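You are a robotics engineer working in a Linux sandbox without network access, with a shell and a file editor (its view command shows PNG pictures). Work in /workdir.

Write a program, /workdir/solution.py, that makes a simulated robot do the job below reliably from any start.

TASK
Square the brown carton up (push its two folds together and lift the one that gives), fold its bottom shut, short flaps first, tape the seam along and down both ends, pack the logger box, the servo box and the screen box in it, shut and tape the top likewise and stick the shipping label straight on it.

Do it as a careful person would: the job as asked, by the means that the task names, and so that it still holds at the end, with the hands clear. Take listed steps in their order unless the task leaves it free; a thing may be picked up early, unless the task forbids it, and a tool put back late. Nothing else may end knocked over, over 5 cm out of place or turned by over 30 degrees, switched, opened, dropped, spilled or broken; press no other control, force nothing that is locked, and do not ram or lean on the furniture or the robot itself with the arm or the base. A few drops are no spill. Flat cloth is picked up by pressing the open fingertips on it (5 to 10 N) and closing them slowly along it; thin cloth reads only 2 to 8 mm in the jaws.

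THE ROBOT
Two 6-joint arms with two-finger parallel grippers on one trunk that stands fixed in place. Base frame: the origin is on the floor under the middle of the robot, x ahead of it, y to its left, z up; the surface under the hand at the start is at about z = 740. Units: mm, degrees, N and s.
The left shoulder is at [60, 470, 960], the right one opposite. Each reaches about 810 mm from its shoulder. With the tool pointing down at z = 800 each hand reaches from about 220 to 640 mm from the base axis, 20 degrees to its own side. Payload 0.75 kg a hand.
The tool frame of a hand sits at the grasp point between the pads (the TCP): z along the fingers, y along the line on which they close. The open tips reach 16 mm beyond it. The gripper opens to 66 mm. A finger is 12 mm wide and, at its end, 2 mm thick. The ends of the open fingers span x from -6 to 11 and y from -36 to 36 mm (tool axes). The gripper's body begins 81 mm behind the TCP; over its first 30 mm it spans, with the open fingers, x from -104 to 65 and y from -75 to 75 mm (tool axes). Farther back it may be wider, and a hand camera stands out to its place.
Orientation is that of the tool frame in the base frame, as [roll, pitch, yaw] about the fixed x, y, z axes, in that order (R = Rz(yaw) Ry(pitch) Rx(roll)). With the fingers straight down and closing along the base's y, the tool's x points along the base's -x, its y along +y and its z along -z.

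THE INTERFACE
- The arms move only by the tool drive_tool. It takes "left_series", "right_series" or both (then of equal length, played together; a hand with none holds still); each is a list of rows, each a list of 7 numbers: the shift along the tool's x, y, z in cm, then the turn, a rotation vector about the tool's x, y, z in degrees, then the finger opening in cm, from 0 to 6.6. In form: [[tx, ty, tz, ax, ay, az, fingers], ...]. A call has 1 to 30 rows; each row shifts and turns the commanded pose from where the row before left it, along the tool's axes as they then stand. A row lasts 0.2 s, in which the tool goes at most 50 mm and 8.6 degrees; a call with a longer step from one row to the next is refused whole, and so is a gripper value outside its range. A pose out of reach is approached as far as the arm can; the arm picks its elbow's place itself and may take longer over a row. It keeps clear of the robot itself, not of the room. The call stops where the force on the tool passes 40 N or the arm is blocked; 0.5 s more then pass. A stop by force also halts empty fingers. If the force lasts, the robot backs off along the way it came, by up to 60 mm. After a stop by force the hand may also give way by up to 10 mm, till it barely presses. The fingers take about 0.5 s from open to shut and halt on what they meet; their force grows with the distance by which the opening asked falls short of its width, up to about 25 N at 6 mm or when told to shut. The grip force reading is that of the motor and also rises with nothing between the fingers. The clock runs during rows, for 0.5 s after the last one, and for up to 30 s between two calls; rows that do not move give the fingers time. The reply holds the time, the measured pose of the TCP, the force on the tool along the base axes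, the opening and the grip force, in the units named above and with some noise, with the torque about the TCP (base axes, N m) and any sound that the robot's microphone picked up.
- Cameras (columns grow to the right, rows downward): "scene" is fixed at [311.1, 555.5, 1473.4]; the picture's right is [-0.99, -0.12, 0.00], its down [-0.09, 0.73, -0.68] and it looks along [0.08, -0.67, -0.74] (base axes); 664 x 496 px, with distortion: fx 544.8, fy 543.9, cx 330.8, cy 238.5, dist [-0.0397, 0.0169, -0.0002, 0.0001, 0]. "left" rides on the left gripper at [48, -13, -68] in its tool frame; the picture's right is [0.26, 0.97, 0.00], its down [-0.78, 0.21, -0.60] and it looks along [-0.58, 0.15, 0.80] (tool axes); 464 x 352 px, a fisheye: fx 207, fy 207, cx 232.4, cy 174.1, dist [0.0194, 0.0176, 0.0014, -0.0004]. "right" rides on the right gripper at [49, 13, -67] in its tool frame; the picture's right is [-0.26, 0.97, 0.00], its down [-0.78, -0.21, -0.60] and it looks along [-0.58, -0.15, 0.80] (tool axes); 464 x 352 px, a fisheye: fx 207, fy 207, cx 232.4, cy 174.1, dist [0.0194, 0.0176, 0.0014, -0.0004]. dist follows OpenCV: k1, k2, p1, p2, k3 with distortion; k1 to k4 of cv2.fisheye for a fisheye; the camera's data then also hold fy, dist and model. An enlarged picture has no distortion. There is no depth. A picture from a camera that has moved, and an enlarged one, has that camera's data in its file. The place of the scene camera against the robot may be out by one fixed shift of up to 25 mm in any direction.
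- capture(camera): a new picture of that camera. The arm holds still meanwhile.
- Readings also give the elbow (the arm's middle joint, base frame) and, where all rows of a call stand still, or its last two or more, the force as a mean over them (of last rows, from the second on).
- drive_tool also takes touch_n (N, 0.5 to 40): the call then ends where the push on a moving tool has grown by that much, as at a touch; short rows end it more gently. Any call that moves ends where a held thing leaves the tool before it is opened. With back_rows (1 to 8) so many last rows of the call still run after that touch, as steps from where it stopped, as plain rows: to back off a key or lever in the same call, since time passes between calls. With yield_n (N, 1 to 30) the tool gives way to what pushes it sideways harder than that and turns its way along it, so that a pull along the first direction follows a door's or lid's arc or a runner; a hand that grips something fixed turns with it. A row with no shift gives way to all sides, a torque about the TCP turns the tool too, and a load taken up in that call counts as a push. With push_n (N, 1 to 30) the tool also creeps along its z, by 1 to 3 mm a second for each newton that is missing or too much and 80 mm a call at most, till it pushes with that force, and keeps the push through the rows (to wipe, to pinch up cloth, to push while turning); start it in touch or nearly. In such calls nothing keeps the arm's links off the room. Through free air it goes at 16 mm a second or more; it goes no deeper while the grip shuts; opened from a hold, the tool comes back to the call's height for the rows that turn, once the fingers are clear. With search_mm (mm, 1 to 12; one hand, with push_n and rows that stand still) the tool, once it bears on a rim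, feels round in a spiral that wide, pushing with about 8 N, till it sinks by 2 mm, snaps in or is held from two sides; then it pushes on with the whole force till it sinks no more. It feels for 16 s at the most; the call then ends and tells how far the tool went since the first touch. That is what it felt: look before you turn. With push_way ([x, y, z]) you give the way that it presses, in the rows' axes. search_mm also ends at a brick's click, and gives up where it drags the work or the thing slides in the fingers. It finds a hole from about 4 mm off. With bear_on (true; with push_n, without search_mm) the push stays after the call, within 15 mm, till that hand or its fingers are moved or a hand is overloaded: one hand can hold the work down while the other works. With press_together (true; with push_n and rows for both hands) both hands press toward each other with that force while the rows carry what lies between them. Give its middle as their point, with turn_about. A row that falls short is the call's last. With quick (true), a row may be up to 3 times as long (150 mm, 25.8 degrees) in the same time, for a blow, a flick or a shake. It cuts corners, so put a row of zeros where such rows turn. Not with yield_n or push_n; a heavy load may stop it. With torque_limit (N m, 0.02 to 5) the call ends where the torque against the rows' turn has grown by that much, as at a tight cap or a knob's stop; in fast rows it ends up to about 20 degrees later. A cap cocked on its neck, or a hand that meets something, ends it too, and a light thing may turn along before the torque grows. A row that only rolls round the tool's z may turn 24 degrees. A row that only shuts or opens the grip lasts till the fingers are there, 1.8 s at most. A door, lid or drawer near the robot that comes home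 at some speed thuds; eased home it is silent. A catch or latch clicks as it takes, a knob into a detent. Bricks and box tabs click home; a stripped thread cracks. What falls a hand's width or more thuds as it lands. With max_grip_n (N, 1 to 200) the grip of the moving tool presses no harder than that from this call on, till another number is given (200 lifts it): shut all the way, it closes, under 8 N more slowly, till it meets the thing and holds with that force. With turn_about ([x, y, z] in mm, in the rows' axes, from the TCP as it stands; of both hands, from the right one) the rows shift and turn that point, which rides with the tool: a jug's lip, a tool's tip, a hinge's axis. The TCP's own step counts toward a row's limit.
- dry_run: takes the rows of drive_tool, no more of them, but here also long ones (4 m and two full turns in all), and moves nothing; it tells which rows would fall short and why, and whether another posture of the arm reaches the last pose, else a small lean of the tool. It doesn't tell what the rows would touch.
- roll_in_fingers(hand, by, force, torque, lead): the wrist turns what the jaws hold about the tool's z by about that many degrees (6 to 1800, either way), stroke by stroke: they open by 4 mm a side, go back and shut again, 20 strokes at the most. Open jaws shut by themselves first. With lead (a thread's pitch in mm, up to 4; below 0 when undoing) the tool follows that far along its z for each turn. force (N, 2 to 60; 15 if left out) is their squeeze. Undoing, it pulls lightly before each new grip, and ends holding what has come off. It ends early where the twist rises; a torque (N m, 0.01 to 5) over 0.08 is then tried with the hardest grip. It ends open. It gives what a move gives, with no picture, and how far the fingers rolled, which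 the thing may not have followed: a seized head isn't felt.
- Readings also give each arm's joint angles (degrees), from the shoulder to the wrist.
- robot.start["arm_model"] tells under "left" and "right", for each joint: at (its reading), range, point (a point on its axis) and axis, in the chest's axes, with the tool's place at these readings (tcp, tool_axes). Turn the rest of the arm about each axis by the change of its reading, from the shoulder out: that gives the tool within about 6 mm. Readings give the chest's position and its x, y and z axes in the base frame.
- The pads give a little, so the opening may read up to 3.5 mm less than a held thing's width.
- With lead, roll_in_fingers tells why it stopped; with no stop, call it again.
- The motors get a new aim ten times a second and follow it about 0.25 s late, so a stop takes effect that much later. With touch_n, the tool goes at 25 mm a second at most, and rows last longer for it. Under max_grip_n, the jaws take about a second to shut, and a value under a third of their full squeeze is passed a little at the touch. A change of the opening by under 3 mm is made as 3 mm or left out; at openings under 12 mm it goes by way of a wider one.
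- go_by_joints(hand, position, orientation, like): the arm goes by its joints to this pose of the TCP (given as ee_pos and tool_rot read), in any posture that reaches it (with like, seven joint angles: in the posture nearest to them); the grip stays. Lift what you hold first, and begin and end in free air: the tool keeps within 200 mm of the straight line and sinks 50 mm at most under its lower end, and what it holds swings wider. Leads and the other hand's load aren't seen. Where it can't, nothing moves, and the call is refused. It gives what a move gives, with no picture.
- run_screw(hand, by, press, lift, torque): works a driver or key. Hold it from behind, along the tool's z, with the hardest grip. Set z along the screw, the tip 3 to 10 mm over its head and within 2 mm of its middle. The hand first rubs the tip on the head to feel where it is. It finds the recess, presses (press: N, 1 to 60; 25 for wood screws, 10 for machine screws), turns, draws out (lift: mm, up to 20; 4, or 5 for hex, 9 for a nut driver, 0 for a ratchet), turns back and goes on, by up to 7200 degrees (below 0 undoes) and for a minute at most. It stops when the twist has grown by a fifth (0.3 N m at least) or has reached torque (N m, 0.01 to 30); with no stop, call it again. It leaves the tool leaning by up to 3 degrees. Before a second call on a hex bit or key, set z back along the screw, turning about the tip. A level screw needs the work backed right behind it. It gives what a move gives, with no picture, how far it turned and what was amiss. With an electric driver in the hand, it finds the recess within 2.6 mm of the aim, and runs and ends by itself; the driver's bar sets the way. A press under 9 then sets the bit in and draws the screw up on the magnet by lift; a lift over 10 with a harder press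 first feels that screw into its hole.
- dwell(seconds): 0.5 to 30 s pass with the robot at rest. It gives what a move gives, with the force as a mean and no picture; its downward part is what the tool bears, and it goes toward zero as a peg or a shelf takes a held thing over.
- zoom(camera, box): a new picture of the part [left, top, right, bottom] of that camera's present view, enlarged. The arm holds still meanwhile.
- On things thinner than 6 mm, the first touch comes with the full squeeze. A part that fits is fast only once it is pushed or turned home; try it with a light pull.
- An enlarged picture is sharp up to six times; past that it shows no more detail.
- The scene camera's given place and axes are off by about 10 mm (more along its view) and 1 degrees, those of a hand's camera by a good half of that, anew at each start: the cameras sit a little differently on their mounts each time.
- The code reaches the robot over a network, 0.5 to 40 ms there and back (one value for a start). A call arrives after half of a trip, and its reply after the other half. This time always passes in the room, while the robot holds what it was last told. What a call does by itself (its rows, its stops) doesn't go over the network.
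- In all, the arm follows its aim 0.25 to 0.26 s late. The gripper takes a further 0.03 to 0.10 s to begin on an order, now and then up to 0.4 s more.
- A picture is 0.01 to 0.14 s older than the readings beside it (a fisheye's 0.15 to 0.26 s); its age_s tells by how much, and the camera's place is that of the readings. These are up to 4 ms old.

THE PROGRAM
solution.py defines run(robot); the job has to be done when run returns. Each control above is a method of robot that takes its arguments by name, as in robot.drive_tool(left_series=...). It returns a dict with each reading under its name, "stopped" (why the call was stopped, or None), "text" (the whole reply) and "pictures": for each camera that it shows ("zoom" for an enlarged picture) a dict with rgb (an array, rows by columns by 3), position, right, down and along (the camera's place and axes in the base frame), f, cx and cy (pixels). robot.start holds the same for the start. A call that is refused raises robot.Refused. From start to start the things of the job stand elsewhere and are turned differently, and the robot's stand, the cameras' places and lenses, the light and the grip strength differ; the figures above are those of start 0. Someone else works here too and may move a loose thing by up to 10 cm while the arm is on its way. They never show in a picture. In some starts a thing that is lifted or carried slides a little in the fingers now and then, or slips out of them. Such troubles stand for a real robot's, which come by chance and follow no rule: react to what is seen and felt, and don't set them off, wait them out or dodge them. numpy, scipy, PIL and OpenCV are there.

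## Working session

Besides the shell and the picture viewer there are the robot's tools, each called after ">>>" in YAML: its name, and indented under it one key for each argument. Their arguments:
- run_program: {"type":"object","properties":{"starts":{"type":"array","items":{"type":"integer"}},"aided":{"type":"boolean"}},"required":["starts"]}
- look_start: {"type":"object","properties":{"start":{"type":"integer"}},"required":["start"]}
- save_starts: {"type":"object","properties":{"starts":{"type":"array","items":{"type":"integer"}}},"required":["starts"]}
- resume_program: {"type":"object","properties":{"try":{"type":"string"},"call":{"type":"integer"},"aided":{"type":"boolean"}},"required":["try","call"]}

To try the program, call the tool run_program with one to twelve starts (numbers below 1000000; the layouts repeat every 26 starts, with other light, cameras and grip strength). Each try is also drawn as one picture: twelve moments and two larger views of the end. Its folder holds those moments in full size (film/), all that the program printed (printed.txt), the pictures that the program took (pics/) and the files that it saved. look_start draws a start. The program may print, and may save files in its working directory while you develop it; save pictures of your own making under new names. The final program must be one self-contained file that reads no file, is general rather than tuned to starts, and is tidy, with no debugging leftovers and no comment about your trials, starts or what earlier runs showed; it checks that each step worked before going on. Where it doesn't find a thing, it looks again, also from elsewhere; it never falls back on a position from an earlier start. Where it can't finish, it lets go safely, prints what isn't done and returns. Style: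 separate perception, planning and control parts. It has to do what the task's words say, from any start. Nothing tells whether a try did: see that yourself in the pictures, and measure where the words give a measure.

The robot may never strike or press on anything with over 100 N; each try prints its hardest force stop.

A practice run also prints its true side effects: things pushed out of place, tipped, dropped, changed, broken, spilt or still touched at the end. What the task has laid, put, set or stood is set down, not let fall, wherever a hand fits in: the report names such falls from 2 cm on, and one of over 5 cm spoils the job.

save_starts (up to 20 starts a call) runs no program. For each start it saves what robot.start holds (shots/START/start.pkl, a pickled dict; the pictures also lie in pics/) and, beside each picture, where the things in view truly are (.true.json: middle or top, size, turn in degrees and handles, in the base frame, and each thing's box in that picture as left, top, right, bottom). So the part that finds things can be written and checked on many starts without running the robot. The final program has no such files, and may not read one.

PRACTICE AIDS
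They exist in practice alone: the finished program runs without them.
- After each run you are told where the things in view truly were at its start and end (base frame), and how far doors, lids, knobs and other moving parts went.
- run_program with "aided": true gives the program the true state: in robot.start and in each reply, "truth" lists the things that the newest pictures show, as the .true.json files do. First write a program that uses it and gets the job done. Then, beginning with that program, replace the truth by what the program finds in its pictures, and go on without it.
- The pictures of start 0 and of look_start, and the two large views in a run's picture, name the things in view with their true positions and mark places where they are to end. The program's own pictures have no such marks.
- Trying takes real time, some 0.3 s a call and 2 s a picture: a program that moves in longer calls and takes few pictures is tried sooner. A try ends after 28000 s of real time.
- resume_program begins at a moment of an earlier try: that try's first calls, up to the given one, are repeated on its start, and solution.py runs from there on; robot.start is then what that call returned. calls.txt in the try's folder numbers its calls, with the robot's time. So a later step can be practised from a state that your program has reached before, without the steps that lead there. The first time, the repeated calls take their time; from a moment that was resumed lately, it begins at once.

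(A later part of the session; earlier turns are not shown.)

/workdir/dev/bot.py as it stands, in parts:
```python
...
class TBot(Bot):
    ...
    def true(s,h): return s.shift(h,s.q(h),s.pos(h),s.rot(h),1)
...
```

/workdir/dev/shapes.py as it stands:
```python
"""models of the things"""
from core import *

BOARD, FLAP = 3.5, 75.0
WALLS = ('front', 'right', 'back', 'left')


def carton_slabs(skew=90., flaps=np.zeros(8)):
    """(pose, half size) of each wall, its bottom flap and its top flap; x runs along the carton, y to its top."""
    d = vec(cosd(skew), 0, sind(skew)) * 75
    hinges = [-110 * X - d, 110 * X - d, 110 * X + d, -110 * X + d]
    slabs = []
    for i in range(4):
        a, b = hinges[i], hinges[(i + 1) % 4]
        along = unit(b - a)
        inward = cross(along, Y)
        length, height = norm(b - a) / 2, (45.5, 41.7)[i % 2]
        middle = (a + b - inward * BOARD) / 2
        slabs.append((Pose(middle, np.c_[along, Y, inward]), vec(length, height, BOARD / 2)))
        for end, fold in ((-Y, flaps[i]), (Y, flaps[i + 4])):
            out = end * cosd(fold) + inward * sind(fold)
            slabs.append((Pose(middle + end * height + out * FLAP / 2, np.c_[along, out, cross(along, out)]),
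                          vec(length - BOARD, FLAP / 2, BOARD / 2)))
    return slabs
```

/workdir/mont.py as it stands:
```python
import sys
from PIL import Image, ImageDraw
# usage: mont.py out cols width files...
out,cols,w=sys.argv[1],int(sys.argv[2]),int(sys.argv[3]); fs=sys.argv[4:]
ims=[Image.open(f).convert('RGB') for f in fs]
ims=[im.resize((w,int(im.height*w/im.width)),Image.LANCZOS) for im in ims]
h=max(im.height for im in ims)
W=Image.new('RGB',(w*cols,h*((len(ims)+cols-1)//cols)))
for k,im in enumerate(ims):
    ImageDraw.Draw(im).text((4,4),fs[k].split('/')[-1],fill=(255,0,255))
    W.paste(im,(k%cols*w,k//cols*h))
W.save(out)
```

```bash
cd /workdir; cat dev/dbg.py; echo ------; cat dev/ex.py; echo -----
```

```text
import pickle,glob,os
from core import *
from base import Cam
np.set_printoptions(precision=1, suppress=True, linewidth=220)
CAL={0:dict(left=vec(-.34,-.56,.92,1.23,-.91,-4.4),right=vec(-.1,-.19,.09,-.15,.94,4.3))}
def f0(a): return '['+' '.join(f'{x:.0f}' for x in a)+']'
def f1(a): return '['+' '.join(f'{x:.1f}' for x in a)+']'
class Dev(Control):
    def __init__(s,robot,st=None):
        super().__init__(robot); s.n=0; s.mem={}; s.truth={}
        if st in CAL:
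            for h in SIDES: s[h].offset=CAL[st][h]; s[h].goal=s[h].pose
        if robot.start.get('clock',1)>0:
            best=1e9
            for f in sorted(glob.glob('/workdir/runs/*/st2.pkl'),key=os.path.getmtime)[-40:]:
                with open(f,'rb') as fh:
                    while True:
                        try: e=pickle.load(fh)
                        except Exception: break
                        d=abs(e['clock']-s.reply['clock'])+np.abs(e['pos']-s.key()).sum()*.1
                        if d<=best: best=d; t=e
            print('resumed; match',round(best,2),'call',t['n'])
            s.arms,s.mem,s.n,s.truth=t['arms'],t['mem'],t['n'],t['truth']
        for a in s.arms.values():
            if not hasattr(a,'push'): a.push=(np.zeros(3),16*Z)
        s.upd(robot.start)
    def key(s): return np.r_[s.reply['left_ee_pos'],s.reply['right_ee_pos']]
    def upd(s,r):
        for t in r.get('truth',[]) or []: s.truth[t['name']]=t
    def call(s,name,**k):
        s.n+=1; r=super().call(name,**k); s.upd(r)
        if r.get('stopped'): print(f'[{s.n}] STOP',r['stopped'][:110])
        for l in r['text'].split('\n'):
            if any(w in l for w in('sound','heard','microph','short')): print(f'[{s.n}] >>',l[:200])
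        return r
    def done(s):
        with open('st2.pkl','ab') as f: pickle.dump(dict(clock=s.reply['clock'],pos=s.key(),arms=s.arms,mem=s.mem,n=s.n,truth=s.truth),f)
    def cap(s,c):
        r=s.call('capture',camera=c); s.done(); return Cam(r['pictures'][c])
    def zoom(s,c,box):
        r=s.call('zoom',camera=c,box=[int(b) for b in box]); s.done(); return Cam(r['pictures']['zoom'])
    def zoomat(s,cam,c,P,half):
        u=cam.proj(P)[0]; H,W=cam.rgb.shape[:2]; hx=half; hy=half*.75
        u=np.clip(u,[hx,hy],[W-hx,H-hy])
        return s.zoom(c,[u[0]-hx,u[1]-hy,u[0]+hx,u[1]+hy])
    def T(s,n): return s.truth[n]
    def now(s,n): return s.truth.get('brown carton '+n,{}).get('now',np.nan)
    def show(s,tag='',hs=SIDES):
        print(f'[{s.n}] {tag}',*[f'| {h[0].upper()} {f0(s[h].pose.p)} e{f0(s[h].error)} F{f0(s[h].force)} g{s[h].gap:.0f}' for h in hs])
    def carton(s):
        t=s.truth; c=t.get('brown carton',{}); bw=t.get('brown carton back wall',{}).get('centre',[]); g=lambda n:f'{s.now(n):.0f}'
        print(f"     C {f0(c.get('centre',[]))} y{c.get('yaw')} t{c.get('tilt')} bw{f0(bw)} ang {g('left wall')}/{g('right wall')} bot(f,r,b,l)",*[g(w+' bottom flap') for w in('front','right','back','left')],' top',*[g(w+' top flap') for w in('front','right','back','left')])
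    def gun(s,tag=''):
        t=s.truth['red tape gun']; P=s['right'].pose
        print(f"     gun {tag} c{f0(t['centre'])} y{t['yaw']} t{t['tilt']} in hand: c{f0(P.local(vec(*t['centre'])))} h{f0(P.local(vec(*t['handles'][0])))}")
    def box(s,cam='scene'):
        from shapes import carton_slabs,WALLS
        r=s.call('capture',camera=cam); s.done(); T={t['name']:t for t in r['truth']}
        nm=[('brown carton' if (w,p)==('front','wall') else f'brown carton {w} {p}') for w in WALLS for p in('wall','bottom flap','top flap')]
        th=[T[n]['now'] if 'back' not in n else 180-T[n]['now'] for n in nm[3::3] if n in T][0]
        fl=[T.get(n,{}).get('now',0) for n in nm[1::3]+nm[2::3]]
        S=carton_slabs(th,fl); A=np.array([x[0].p for x,n in zip(S,nm) if n in T]); B=np.array([T[n]['centre'] for n in nm if n in T])
        Rm=Rotation.align_vectors(B-B.mean(0),A-A.mean(0))[0].as_matrix(); P=Pose(B.mean(0)-Rm@A.mean(0),Rm)
        print(f"     box {f0(P.p)} u{np.round(Rm[:,0],2).tolist()} v{np.round(Rm[:,1],2).tolist()} th{th:.0f} bot(f,r,b,l)",*[f"{T[n]['now']:.0f}" if n in T else '-' for n in nm[1::3]],'top',*[f"{T[n]['now']:.0f}" if n in T else '-' for n in nm[2::3]],f'res {np.abs(P.at(A)-B).max():.1f}')
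        return P
def tip(p,Rm): return Pose(p-Rm[:,2]*16,Rm)
------
from dbg import *
I=Pose((-42,18,23),np.c_[(-cosd(37.5),0,sind(37.5)),Y,(-sind(37.5),0,-cosd(37.5))])
ROLLER=vec(142,-51,0)
class Ex(Dev):
    def top(c,end=-1):
        B=c.box(); w=B.R[:,2]*np.sign(B.R[0,2]+.3*B.R[1,2]*-1); c.mem['T']=Pose(B.at(0,end*45.5,0),axes(Z,x=w)); c.done(); return c.mem['T']
    def nw(c,e='bottom'):
        o='top' if e=='bottom' else 'bottom'
        return f"long {c.now(f'front {e} flap')}/{c.now(f'back {e} flap')} sw {c.now(f'back {o} flap')} {c.now('left wall')} {f0(c.T('brown carton back wall')['centre'])} y{c.T('brown carton').get('yaw')}"
    def hold(c,x,a,z,e=24.5,gap=66):
        Rm=axes(X*cosd(e)-Z*sind(e),x=Y); return c.mem['T']@Pose(vec(x,a,z+2)-Rm@vec(0,-(gap/2+2),16),Rm)
    def gp(c,a,z,ph,x=0):
        gx=Y*cosd(ph)-Z*sind(ph); gy=Y*sind(ph)+Z*cosd(ph); G=Pose((0,0,0),np.c_[gx,gy,cross(gx,gy)])
        return c.mem['T']@(G+(vec(x,a,z)-G.at(ROLLER)))@c.mem.get('I',I).inv()
    def roller(c): return c.mem['T'].local((c['right'].pose@c.mem.get('I',I)).at(ROLLER))
    def pic(c,p=(0,20,0),half=90):
        sc=c.cap('scene'); c.zoomat(sc,'scene',c.mem['T'].at(*p),half)
    def fetch(c):
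        R=c['right']; t=c.T('red tape gun'); G=Pose(t['centre'],turn(Z*t['yaw'])); H=Pose((-42,-17,-4),axes(-Z,y=Y)); c.mem['G']=G
        c.jump('right',G@H+Z*150,vec(0,0,0,0,90,0)); c.move(dict(right=G@H+Z*50),grip=dict(right=44)); c.trim('right')
        c.move(dict(right=G@H),speed=50); c.trim('right'); c.move(dict(right=None),grip=dict(right=0),wait=4)
        R.load=(.33,I.at(25,-5,0)); c.move(dict(right=R.goal+Z*150),speed=50); c.cap('scene'); c.gun()
    def clamp(c,T,gap,tau=12,z=-25): return {h:T@tip(vec(0,SIGN[h]*(113.5+gap+6*sind(tau)),z),axes(-SIGN[h]*Y*cosd(tau)-Z*sind(tau),x=-Z)) for h in SIDES}
    def steer(c,T,end,tau=14):
        clamp=lambda T,g:c.clamp(T,g,tau); P=[T+Z*20]+[(T.toward(end,k/6))+Z*20 for k in range(1,7)]
        for h in SIDES:
            m,q=posture(h,[clamp(p,0)[h] for p in [T]+P]); print(h,m,q); c.jump(h,clamp(T,25)[h]+Z*120,q)
        c.move(clamp(T,12),grip=dict(left=66,right=66)); c.trim(*SIDES); c.move(clamp(T,0),speed=30)
        for p in [T]+P:
            for h in SIDES: c[h].push=(-SIGN[h]*p.R[:,1]*10,16*Z)
            c.move(clamp(p,0),speed=100,relax=False)
        c.move(clamp(end,0),speed=50); c.show('down')
        for h in SIDES: c[h].push=(0*Z,16*Z)
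        c.move(clamp(end,0),speed=50); c.move(clamp(end,14),speed=80); c.move({h:c[h].goal+Z*140 for h in SIDES})
    def iron(c,way,psi,e,s,a,lift=0):
        Rm=axes(X*cosd(e)-Z*sind(e),x=Y)
        p=Y*a+way*X*(76.75-75*sind(psi)+1.75*cosd(psi))+Z*(75*cosd(psi)+1.75*sind(psi)+lift)
        return c.mem['T']@Pose(p-Rm@vec(0,-(35+.4*s),16-s),Rm)
    def shut(c,a,e='bottom',rest=45):
        L=c['left']
        P=[c.iron(1,30,37,14,a,25),c.iron(1,30,37,14,a,5)]; c.move(dict(left=P)); c.trim('left')
        far=c.iron(1,58,37,14,a); T=c.mem['T']
        x0=T.local(far.at(0,-35,16))[0]
        def tp(x,z,e): return c.hold(x,a,z,e)
        steps=[(c.iron(1,40,37,14,a),4),(c.iron(1,49,37,14,a),4),(far,5),(tp(x0+6,28,35),7),(tp(x0+10,19,32),8),(tp(x0+11,9,28),9),(tp(x0+11,0,24.7),10)]
        for p,f in steps:
            L.push=(-Z*f,vec(0,-43,0)); c.follow(dict(left=[p]),speed=50,most=8); print(f0(T.local(L.pose.at(0,-35,16))),c.nw(e),f0(L.force),f1(L.error),f0(L.fix[:3]))
    def inhand(c):
        t=c.truth['red tape gun']; P=c['right'].pose; p=P.local(vec(*t['centre'])); d=P.local(vec(*t['handles'][0]))-p
        pv=atand(-d[2],d[0]); ip=atand(-d[1],np.hypot(d[0],d[2]))-10.5
        J=Pose(p,turn(Y*(pv-37.5))@I.R@turn(Z*ip)); G=c.mem['T'].inv()@P@J
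        return J,f"pv{pv:.0f} ip{ip:.1f} roller{f0(G.at(ROLLER))} ph{atand(-G.R[2,0],G.R[1,0]):.0f} ax{np.round(np.degrees(G.R[1:,2])).tolist()}"
    def go(c,p,**k):
        while not c.move(p,**k) and 'left the tool' in c.reply['stopped']: p={h:(q[-1] if isinstance(q,list) else q) for h,q in p.items()}
    def carry(c,T,end,h='right'):
        opts=[]
        for side in (1,-1):
            for sx in (1,-1):
                g=tip(vec(side*76.75,0,40),axes(-Z,x=sx*Y)); P=[(T.toward(end,k/4))@g for k in range(5)]
                opts.append((*posture(h,[P[0]+Z*80]+P),g,side,sx))
        m,q,g,*o=max(opts,key=lambda o:o[0]); print('carry',m,q,o)
        c.jump(h,T@g+Z*110,q); c.move({h:T@g+Z*50},grip={h:36}); c.trim(h); c.move({h:T@g},speed=80); c.trim(h)
        c.move({h:None},grip={h:1},wait=5); c.show('pinched',[h]); print(c[h].gap,c[h].squeeze)
        c[h].load=(.09,g.local(vec(0,0,-45)))
        c.move({h:[T@g+Z*15]+[(T.toward(end,k/4))@g+Z*15 for k in range(1,5)]},speed=80); c.trim(h); c.box()
        c[h].load=(0,Z); c.move({h:end@g},speed=40); c.move({h:None},grip={h:30},wait=3); c.move({h:end@g+Z*100},speed=100)
def hand(T,h,way,a,b,z,g,be,off=0):
    b,be,off=b*way,be*way,off*way
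    n=SIGN[h]*Y; up=Z*cosd(be)+X*sind(be)
    return T@tip(vec(b,SIGN[h]*a,z)+off*cross(Y,up),axes(-up*cosd(g)-n*sind(g),x=-n))
PATH=[(135,56,56,32,-38,66),(116,56,55,30,-38,66),(106,57,54,28,-38,66),(95,58,49,26,-38,66),(85,60,44,24,-38,66),(77,61,35,22,-38,66),(70,62,27,20,-38,66),(66,62,18,20,-38,66),(63,62,8,20,-38,66),(60,63,-3,20,-38,66),
      (58,67,-4,20,-40,60),(57,71,-4,20,-41,50),(56,73,-4,20,-42,40),(55,73,-4,20,-43,29),(54,73,-4,20,-44,19),(52,73,-4,20,-46,9)]
-----
```

```bash
cd /workdir; tail -3 runs/089_start0/calls.txt
```

```text
468 660.8 s drive_tool
469 660.8 s capture
470 661.8 s drive_tool
```

>>> resume_program:
  try: "089_start0"
  call: 407
  aided: true

```text
start 0: the program ran to its end; ended at 723 s after 109 calls; force stops 0; side effects: none; picture: runs/090_start0/film.png
truly, at the start (base frame, mm): brown carton middle [324.0, -44.0, 742.0], turned -94.0 degrees; logger box middle [542.0, 143.0, 760.0], turned -27.0 degrees; brown carton inside top [284.0, -41.0, 818.0], turned -94.0 degrees; servo box middle [605.0, -196.0, 757.0], turned 141.0 degrees; screen box middle [520.0, -31.0, 755.0], turned 75.0 degrees; shipping label middle [539.0, -321.0, 815.0], turned -87.0 degrees; brown carton back top flap middle [396.0, -200.0, 751.0], turned to 0.0 degrees (shut 90.0, open 0.0); brown carton back wall middle [312.0, -194.0, 751.0], turned to 178.0 degrees (shut 90.0, open 0.0); brown carton back bottom flap middle [229.0, -187.0, 751.0], turned to 0.0 degrees (shut 90.0, open 0.0); brown carton front top flap middle [407.0, -51.0, 742.0], turned to 0.0 degrees (shut 90.0, open 0.0); label feeder middle [565.0, -320.0, 777.0], turned -87.0 degrees; brown carton left top flap middle [406.0, -15.0, 748.0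], turned to 0.0 degrees (shut 90.0, open 0.0); brown carton left wall middle [327.0, -9.0, 748.0], turned to 2.0 degrees (shut 90.0, open 0.0); brown carton front bottom flap middle [240.0, -38.0, 742.0], turned to 0.0 degrees (shut 90.0, open 0.0); brown carton left bottom flap middle [247.0, -3.0, 748.0], turned to 0.0 degrees (shut 90.0, open 0.0); red tape gun middle [458.0, -501.0, 769.0], turned 3.0 degrees
truly, at the end (base frame, mm): brown carton middle [279.0, -56.0, 787.0], turned 43.0 degrees; logger box middle [310.0, -137.0, 767.0], turned 42.0 degrees; servo box middle [369.0, -112.0, 763.0], turned 43.0 degrees; screen box middle [322.0, -138.0, 801.0], turned -46.0 degrees; shipping label middle [539.0, -321.0, 815.0], turned -87.0 degrees; brown carton left top flap middle [276.0, -164.0, 829.0], turned to 89.8 degrees (shut 90.0, open 0.0); brown carton left wall middle [248.0, -189.0, 787.0], turned to 90.5 degrees (shut 90.0, open 0.0); red tape gun middle [461.0, -503.0, 769.0], turned 3.0 degrees; brown carton back top flap middle [356.0, -142.0, 833.0], turned to 90.1 degrees (shut 90.0, open 0.0); brown carton back wall middle [382.0, -170.0, 787.0], turned to 89.5 degrees (shut 90.0, open 0.0); brown carton left bottom flap middle [276.0, -164.0, 745.0], turned to 89.7 degrees (shut 90.0, open 0.0); label feeder middle [565.0, -320.0, 777.0], turned -87.0 degrees; brown carton front top flap middle [305.0, -84.0, 833.0], turned to 90.1 degrees (shut 90.0, open 0.0); brown carton back bottom flap middle [356.0, -142.0, 742.0], turned to 90.0 degrees (shut 90.0, open 0.0); yellow cloth middle [577.0, 343.0, 763.0], its own corners [[670.0, 352.0, 741.0], [631.0, 289.0, 741.0], [522.0, 301.0, 741.0], [547.0, 438.0, 750.0]], 22% lying open; brown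 carton right top flap middle [384.0, -63.0, 829.0], turned to 89.8 degrees (shut 90.0, open 0.0)
truly, parts that move: brown carton back top flap turns from 90 (shut) to 0 (open) degrees: 0 at the start, -1.4 to 90.3 on the way, 90.1 at the end; brown carton back wall turns from 90 (shut) to 0 (open) degrees: 178 at the start, 89.4 to 178 on the way, 89.5 at the end; brown carton back bottom flap turns from 90 (shut) to 0 (open) degrees: 0 at the start, 0 to 90 on the way, 90 at the end; brown carton front top flap turns from 90 (shut) to 0 (open) degrees: 0 at the start, 0 to 90.3 on the way, 90.1 at the end; brown carton left top flap turns from 90 (shut) to 0 (open) degrees: 0 at the start, 0 to 91.3 on the way, 89.8 at the end; brown carton left wall turns from 90 (shut) to 0 (open) degrees: 2 at the start, 2 to 90.6 on the way, 90.5 at the end; brown carton front bottom flap turns from 90 (shut) to 0 (open) degrees: 0 at the start, 0 to 90 on the way, 90 at the end; brown carton left bottom flap turns from 90 (shut) to 0 (open) degrees: 0 at the start, 0 to 89.7 on the way, 89.7 at the end
0 90.6 [382 -170 787] y43.0 l:F[-2 6 16] e[-1 1 -1] x[0 0 1] r:F[0 -2 19] e[-6 5 1] x[-15 8 -4]
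[476] left only sh 90/90 long 90.0/89.9 sw 90.0 90.6 [382 -170 787] y43.0 l:F[-3 6 16] e[-1 1 -1] x[0 0 1] r:F[-3 -2 -1] e[-1 -1 0] x[0 0 0]
     box [330 -113 787] u[0.74, 0.68, -0.0] v[0.0, 0.0, 1.0] th91 bot(f,r,b,l) 90 90 90 90 top 90 90 90 90 res 0.8
   travel right 1 1 hops [ -7.9  10.8 113.4   0.   55.8 -10.9]
     gun  c[461 -499 888] y4.0 t37 in hand: c[-43 19 24] h[31 0 -33]
       pv37 ip0.4 roller[1 142 -49] ph77 ax[-0.0, 0.0] long 90.0/89.8 sw 90.0 90.6 [382 -170 787] y43.0
[495] >> heard: rip, snap, rip, rip, rip
[495] [45 13 78 90 11] [-0.5 47.2 11.5] [12 9 4] [0 -0 0]
       pv38 ip7.7 roller[-3 75 13] ph70 ax[1.0, -1.0] long 90.1/90.1 sw 90.0 90.6 [382 -170 787] y43.0
[500] >> heard: rip, rip
[500] [-75 13 78 90 11] [-0.3 -72.9 12.1] [11 6 5] [0 -0 0]
       pv38 ip2.0 roller[-2 -63 13] ph75 ax[0.0, -0.0] long 90.1/90.1 sw 90.0 90.6 [382 -170 787] y43.0
[504] >> heard: rip
[504] [-95 10 68 90 10] [0.8 -92.7 10.6] [9 5 3] [0 -0 -0]
[505] >> heard: rip
[505] [-104 10 68 90 10] [-0.2 -102.9 10.6] [9 6 3] [0 -0 0]
[506] [-108 10 68 90 10] [-0.5 -107.0 10.5] [8 6 2] [0 -0 0]
[507] [-112 10 68 90 10] [-0.5 -111.0 10.6] [8 6 2] [0 -0 0]
[508] [-116 10 68 90 10] [-0.5 -115.5 10.4] [8 6 3] [0 -0 0]
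[509] [-120 10 68 90 10] [0.7 -128.9 5.3] [4 4 -3] [-1 1 -0]
       pv37 ip1.7 roller[1 -121 8] ph68 ax[-0.0, 0.0] long 90.1/90.1 sw 90.0 90.6 [382 -170 787] y43.0
   slip 3.3559956594126215
[511] [-121 -52 43 180 11] [4.4 -114.1 -46.4] [-0 -4 4] [1 -1 -0]
       pv37 ip-2.1 roller[8 -126 -56] ph47 ax[-1.0, 1.0] long 90.1/90.1 sw 90.0 90.6 [382 -170 787] y43.0
[513] >> heard: snap
[513] [-121 -52 48 180 8] [0.3 -113.6 -47.4] [-3 -3 -12] [1 -1 -0]
       pv36 ip-2.6 roller[5 -129 -56] ph53 ax[-1.0, 1.0] long 90.1/90.1 sw 90.0 90.6 [382 -170 787] y43.0
   travel left 1 2 hops [ 16.3 -19.4 121.6  -0.   77.8  16.3]
(np.float64(44.415393161346735), array([-6.9,  8.9, 90.1,  0. , 81. , -9.9]))
     gun  c[503 -499 877] y1.0 t37 in hand: c[-45 17 25] h[29 3 -31]
[524] down sh 90/90 long 90.1/90.1 sw 90.0 90.6 [382 -170 787] y43.0 r:F[-5 0 -4] e[-1 -3 2] x[-0 0 2]
     gun  c[461 -503 769] y3.0 t0 in hand: c[-42 17 147] h[51 -1 147]
   travel left 1 1 hops [ 16.3 -19.4 121.6  -0.   77.8  16.3]
   travel right 1 1 hops [ 16.3 -19.4 121.6   0.   77.8  16.3]
     box [330 -113 787] u[0.73, 0.68, 0.0] v[-0.0, -0.0, 1.0] th90 bot(f,r,b,l) - - 90 90 top 90 90 90 90 res 0.9
```

View /workdir/runs/090_start0/film.png

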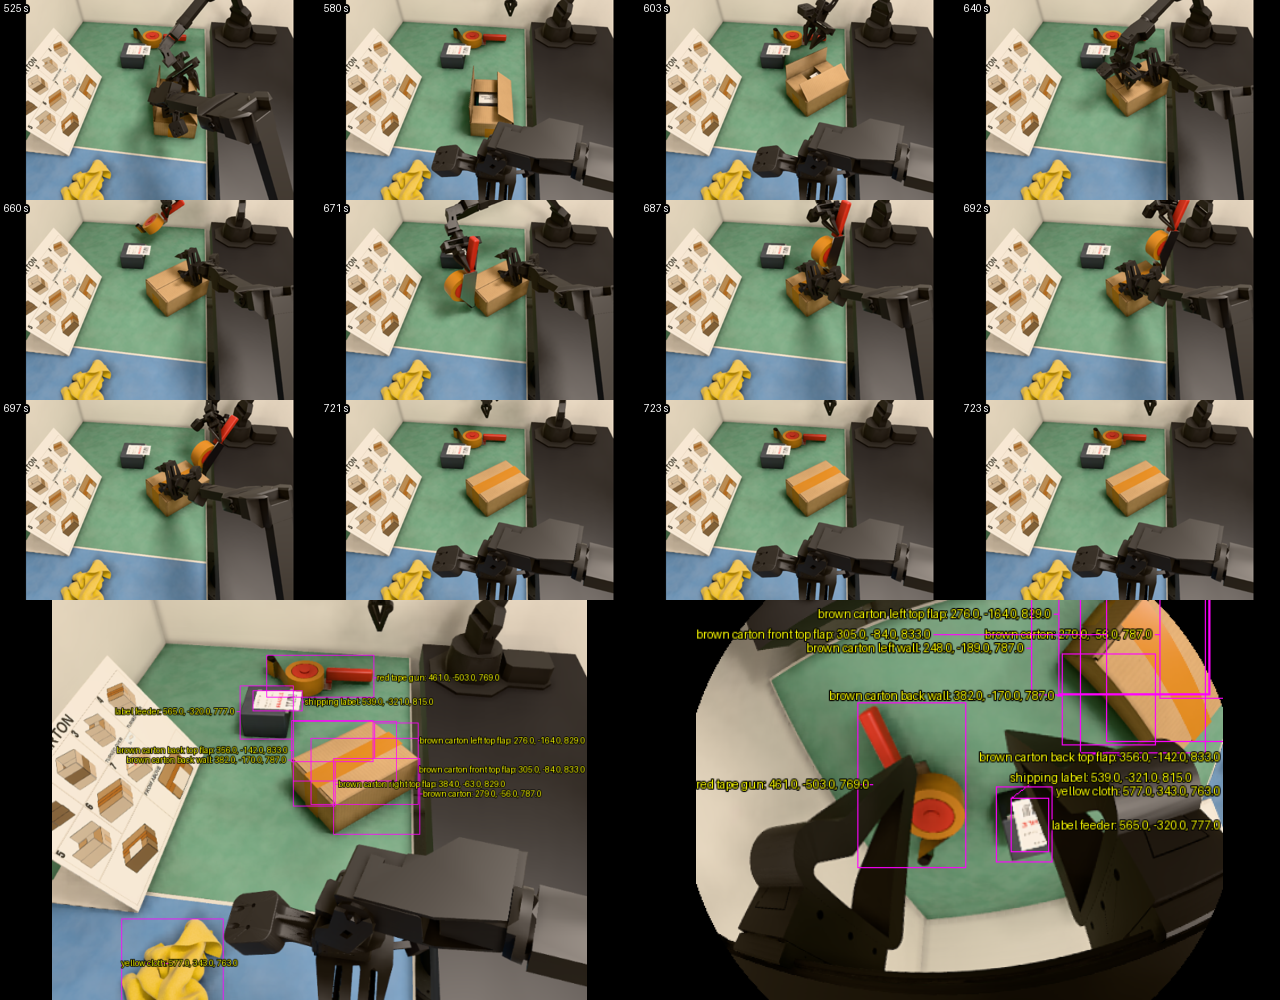

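```bash
cd /workdir; ls runs/090_start0/pics | tail -30; ls runs/090_start0/film
```

```text
518_scene.json
518_scene.png
519_zoom.json
519_zoom.png
521_scene.json
521_scene.png
532_scene.json
532_scene.png
538_scene.json
538_scene.png
540_scene.json
540_scene.png
547_scene.json
547_scene.png
554_scene.json
554_scene.png
556_scene.json
556_scene.png
558_scene.json
558_scene.png
566_scene.json
566_scene.png
571_scene.json
571_scene.png
574_scene.json
574_scene.png
575_zoom.json
575_zoom.png
576_scene.json
576_scene.png
00_525s.png
01_580s.png
02_603s.png
03_640s.png
04_660s.png
05_671s.png
06_687s.png
07_692s.png
08_697s.png
09_721s.png
10_723s.png
11_723s.png
```

```bash
cd /workdir; python mont.py tmp/m.png 2 640 runs/090_start0/pics/575_zoom.png runs/090_start0/pics/574_scene.png
```

```text
(no output)
```

View /workdir/tmp/m.png

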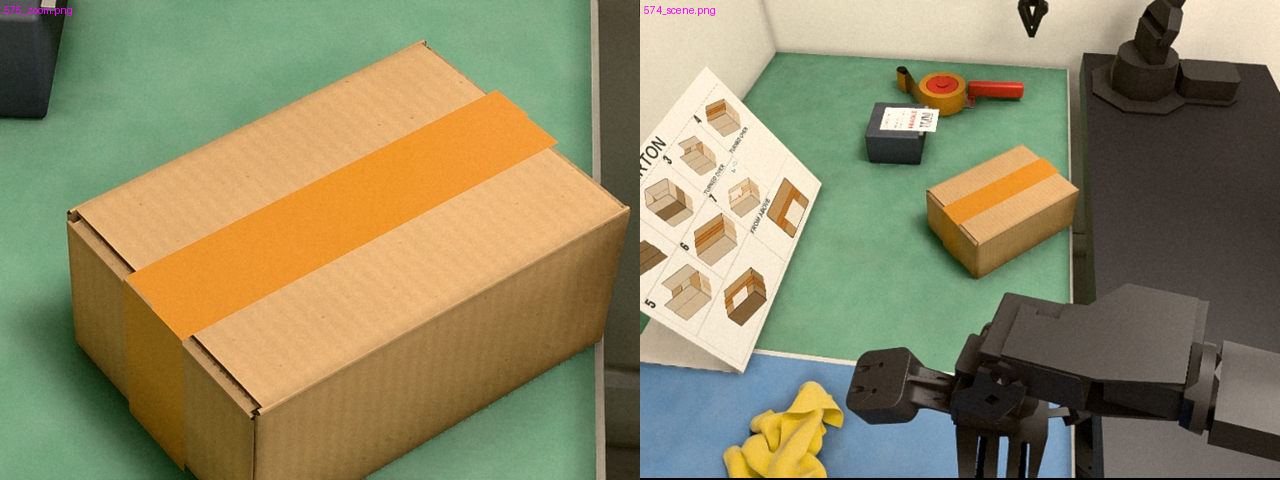

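```bash
cd /workdir; python - <<'E'
import json,glob
for s in range(26):
    T={}
    for f in glob.glob(f'shots/{s}/**/*.true.json',recursive=True):
        for t in json.load(open(f))['things']: T[t['name']]=t
    if s==0: print(T['label feeder']); print(T['shipping label']); print([k for k in T])
    a,b=T.get('label feeder'),T.get('shipping label'); g=T['red tape gun']
    print(s,a and (a['centre'],a['yaw'],a['size']),b and (b['centre'],b['size']), 'gun',g['centre'][:2],g['yaw'])
E
cat dev/hand.py | head -60
```

```text
{'name': 'label feeder', 'centre': [565.0, -320.0, 777.0], 'size': [120.0, 118.0, 75.0], 'yaw': -87.0, 'tilt': 0, 'foot_top_z': [740.0, 815.0], 'box': [71, 187, 100, 202]}
{'name': 'shipping label', 'centre': [539.0, -321.0, 815.0], 'size': [76.0, 114.0, 0.0], 'yaw': -87.0, 'tilt': 0, 'foot_top_z': [814.0, 816.0], 'box': [73, 186, 83, 195]}
['brown carton', 'logger box', 'brown carton inside', 'servo box', 'screen box', 'shipping label', 'brown carton back top flap', 'brown carton back wall', 'brown carton back bottom flap', 'brown carton front top flap', 'label feeder', 'brown carton left top flap', 'brown carton left wall', 'brown carton front bottom flap', 'brown carton left bottom flap', 'red tape gun']
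0 ([565.0, -320.0, 777.0], -87.0, [120.0, 118.0, 75.0]) ([539.0, -321.0, 815.0], [76.0, 114.0, 0.0]) gun [458.0, -501.0] 3.0
1 ([628.0, -254.0, 777.0], -72.0, [120.0, 118.0, 75.0]) ([603.0, -262.0, 815.0], [76.0, 114.0, 0.0]) gun [548.0, -480.0] 13.0
2 ([656.0, -343.0, 777.0], -84.0, [120.0, 118.0, 75.0]) ([630.0, -346.0, 815.0], [76.0, 114.0, 0.0]) gun [432.0, -519.0] -2.0
3 ([656.0, -380.0, 777.0], -90.0, [120.0, 118.0, 75.0]) ([630.0, -380.0, 815.0], [76.0, 114.0, 0.0]) gun [449.0, -546.0] 10.0
4 ([651.0, -249.0, 777.0], -108.0, [120.0, 118.0, 75.0]) ([626.0, -242.0, 815.0], [76.0, 114.0, 0.0]) gun [497.0, -474.0] -11.0
5 ([588.0, -313.0, 777.0], -98.0, [120.0, 118.0, 75.0]) ([562.0, -310.0, 815.0], [76.0, 114.0, 0.0]) gun [451.0, -471.0] -3.0
6 ([606.0, -430.0, 777.0], -90.0, [120.0, 118.0, 75.0]) ([580.0, -430.0, 815.0], [76.0, 114.0, 0.0]) gun [385.0, -601.0] 3.0
7 ([654.0, -233.0, 777.0], -84.0, [120.0, 118.0, 75.0]) ([628.0, -236.0, 815.0], [76.0, 114.0, 0.0]) gun [498.0, -458.0] 16.0
from core import *
from scipy.spatial import ConvexHull
from shapes import *
def boxv(x,y,z): return np.array([(a,b,c) for a in x for b in y for c in z],float)
def samples(V,step=1.5):
    H=ConvexHull(V); out=[]
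    for s in H.simplices:
        a,b,c=V[s]; n=int(max(norm(b-a),norm(c-a),norm(c-b))/step)+1
        i,j=np.meshgrid(np.arange(n+1),np.arange(n+1)); m=i+j<=n
        out.append(a+np.outer(i[m]/n,b-a)+np.outer(j[m]/n,c-a))
    P=np.vstack(out); return P[np.unique((P/step*1.5).round(),axis=0,return_index=True)[1]]
FINGER=samples(np.vstack([boxv((-3.5,8.5),(0,2),[16]),boxv((-21,23),(4,20),[-29]),boxv((-28,28),(6.5,28),[-52]),boxv((-19,19),(7,28),[-81])]))
RAIL=samples(np.vstack([boxv((-8,8),(-75,75),[-71]),boxv((-22,22),(-75,75),(-83,-106))]),3); BODY=samples(boxv((-35,30),(-28,28),(-106,-230)),4)
EYE=samples(boxv((20,65),(-24,-2),(-76,-100)),3); D405=samples(np.vstack([boxv([-104],(-25,25),[-102]),boxv([-116],(-25,25),[-125]),boxv([-72],(-25,25),[-146]),boxv([-62],(-25,25),[-122])]),3)
def parts(side,gap):
    m=vec(1,-1,1)
    return dict(fp=FINGER+Y*gap/2,fm=(FINGER+Y*gap/2)*m,rail=RAIL,body=BODY,eye=EYE*(1 if side=='left' else m),d405=D405)
def sdf(P,slab):
    d=np.abs(slab[0].local(P))-slab[1]
    return np.linalg.norm(np.maximum(d,0),axis=1)+np.minimum(d.max(1),0)
NAMES=[f'{w}.{p}' for w in WALLS for p in ('wall','bot','top')]
def near(side,pose,gap,slabs,names=NAMES,lim=8):
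    out={}
    for k,P in parts(side,gap).items():
        W=pose.at(P)
        for n,s in zip(names,slabs):
            d=sdf(W,s); i=d.argmin()
            if d[i]<lim: out[k,n]=(round(float(d[i]),1),P[i].round().astype(int).tolist())
    return out
def placed(B,flaps,skew=90): return [(B@p,h) for p,h in carton_slabs(skew,flaps)]
from scipy.spatial import cKDTree
def cyl(c,r,z): return np.array([(c[0]+r*cosd(a),c[1]+r*sind(a),k) for a in range(0,360,15) for k in z])
GUN=dict(roll=samples(cyl((38,7.5),55,(-25,25)),3),handle=samples(boxv((-153,-23),(-27,-7),(-20,20)),3),roller=samples(cyl((142,-51),11.5,(-25,25)),2),
  blade=samples(boxv((122,132),(-38,-30),(-25,25)),2),plate=samples(np.array([(a,b,k) for a,b in((-40,-25),(-40,35),(70,35),(147,-46),(140,-57),(60,-25)) for k in(-29,-26)],float),3))
def cloud(side,pose,gap): return {k:pose.at(v) for k,v in parts(side,gap).items()}
def apart(A,B):
    return min((round(float(cKDTree(a).query(b[::3])[0].min())),k,l) for k,a in A.items() for l,b in B.items())Traceback (most recent call last):
  File "<stdin>", line 7, in <module>
KeyError: 'red tape gun'
```

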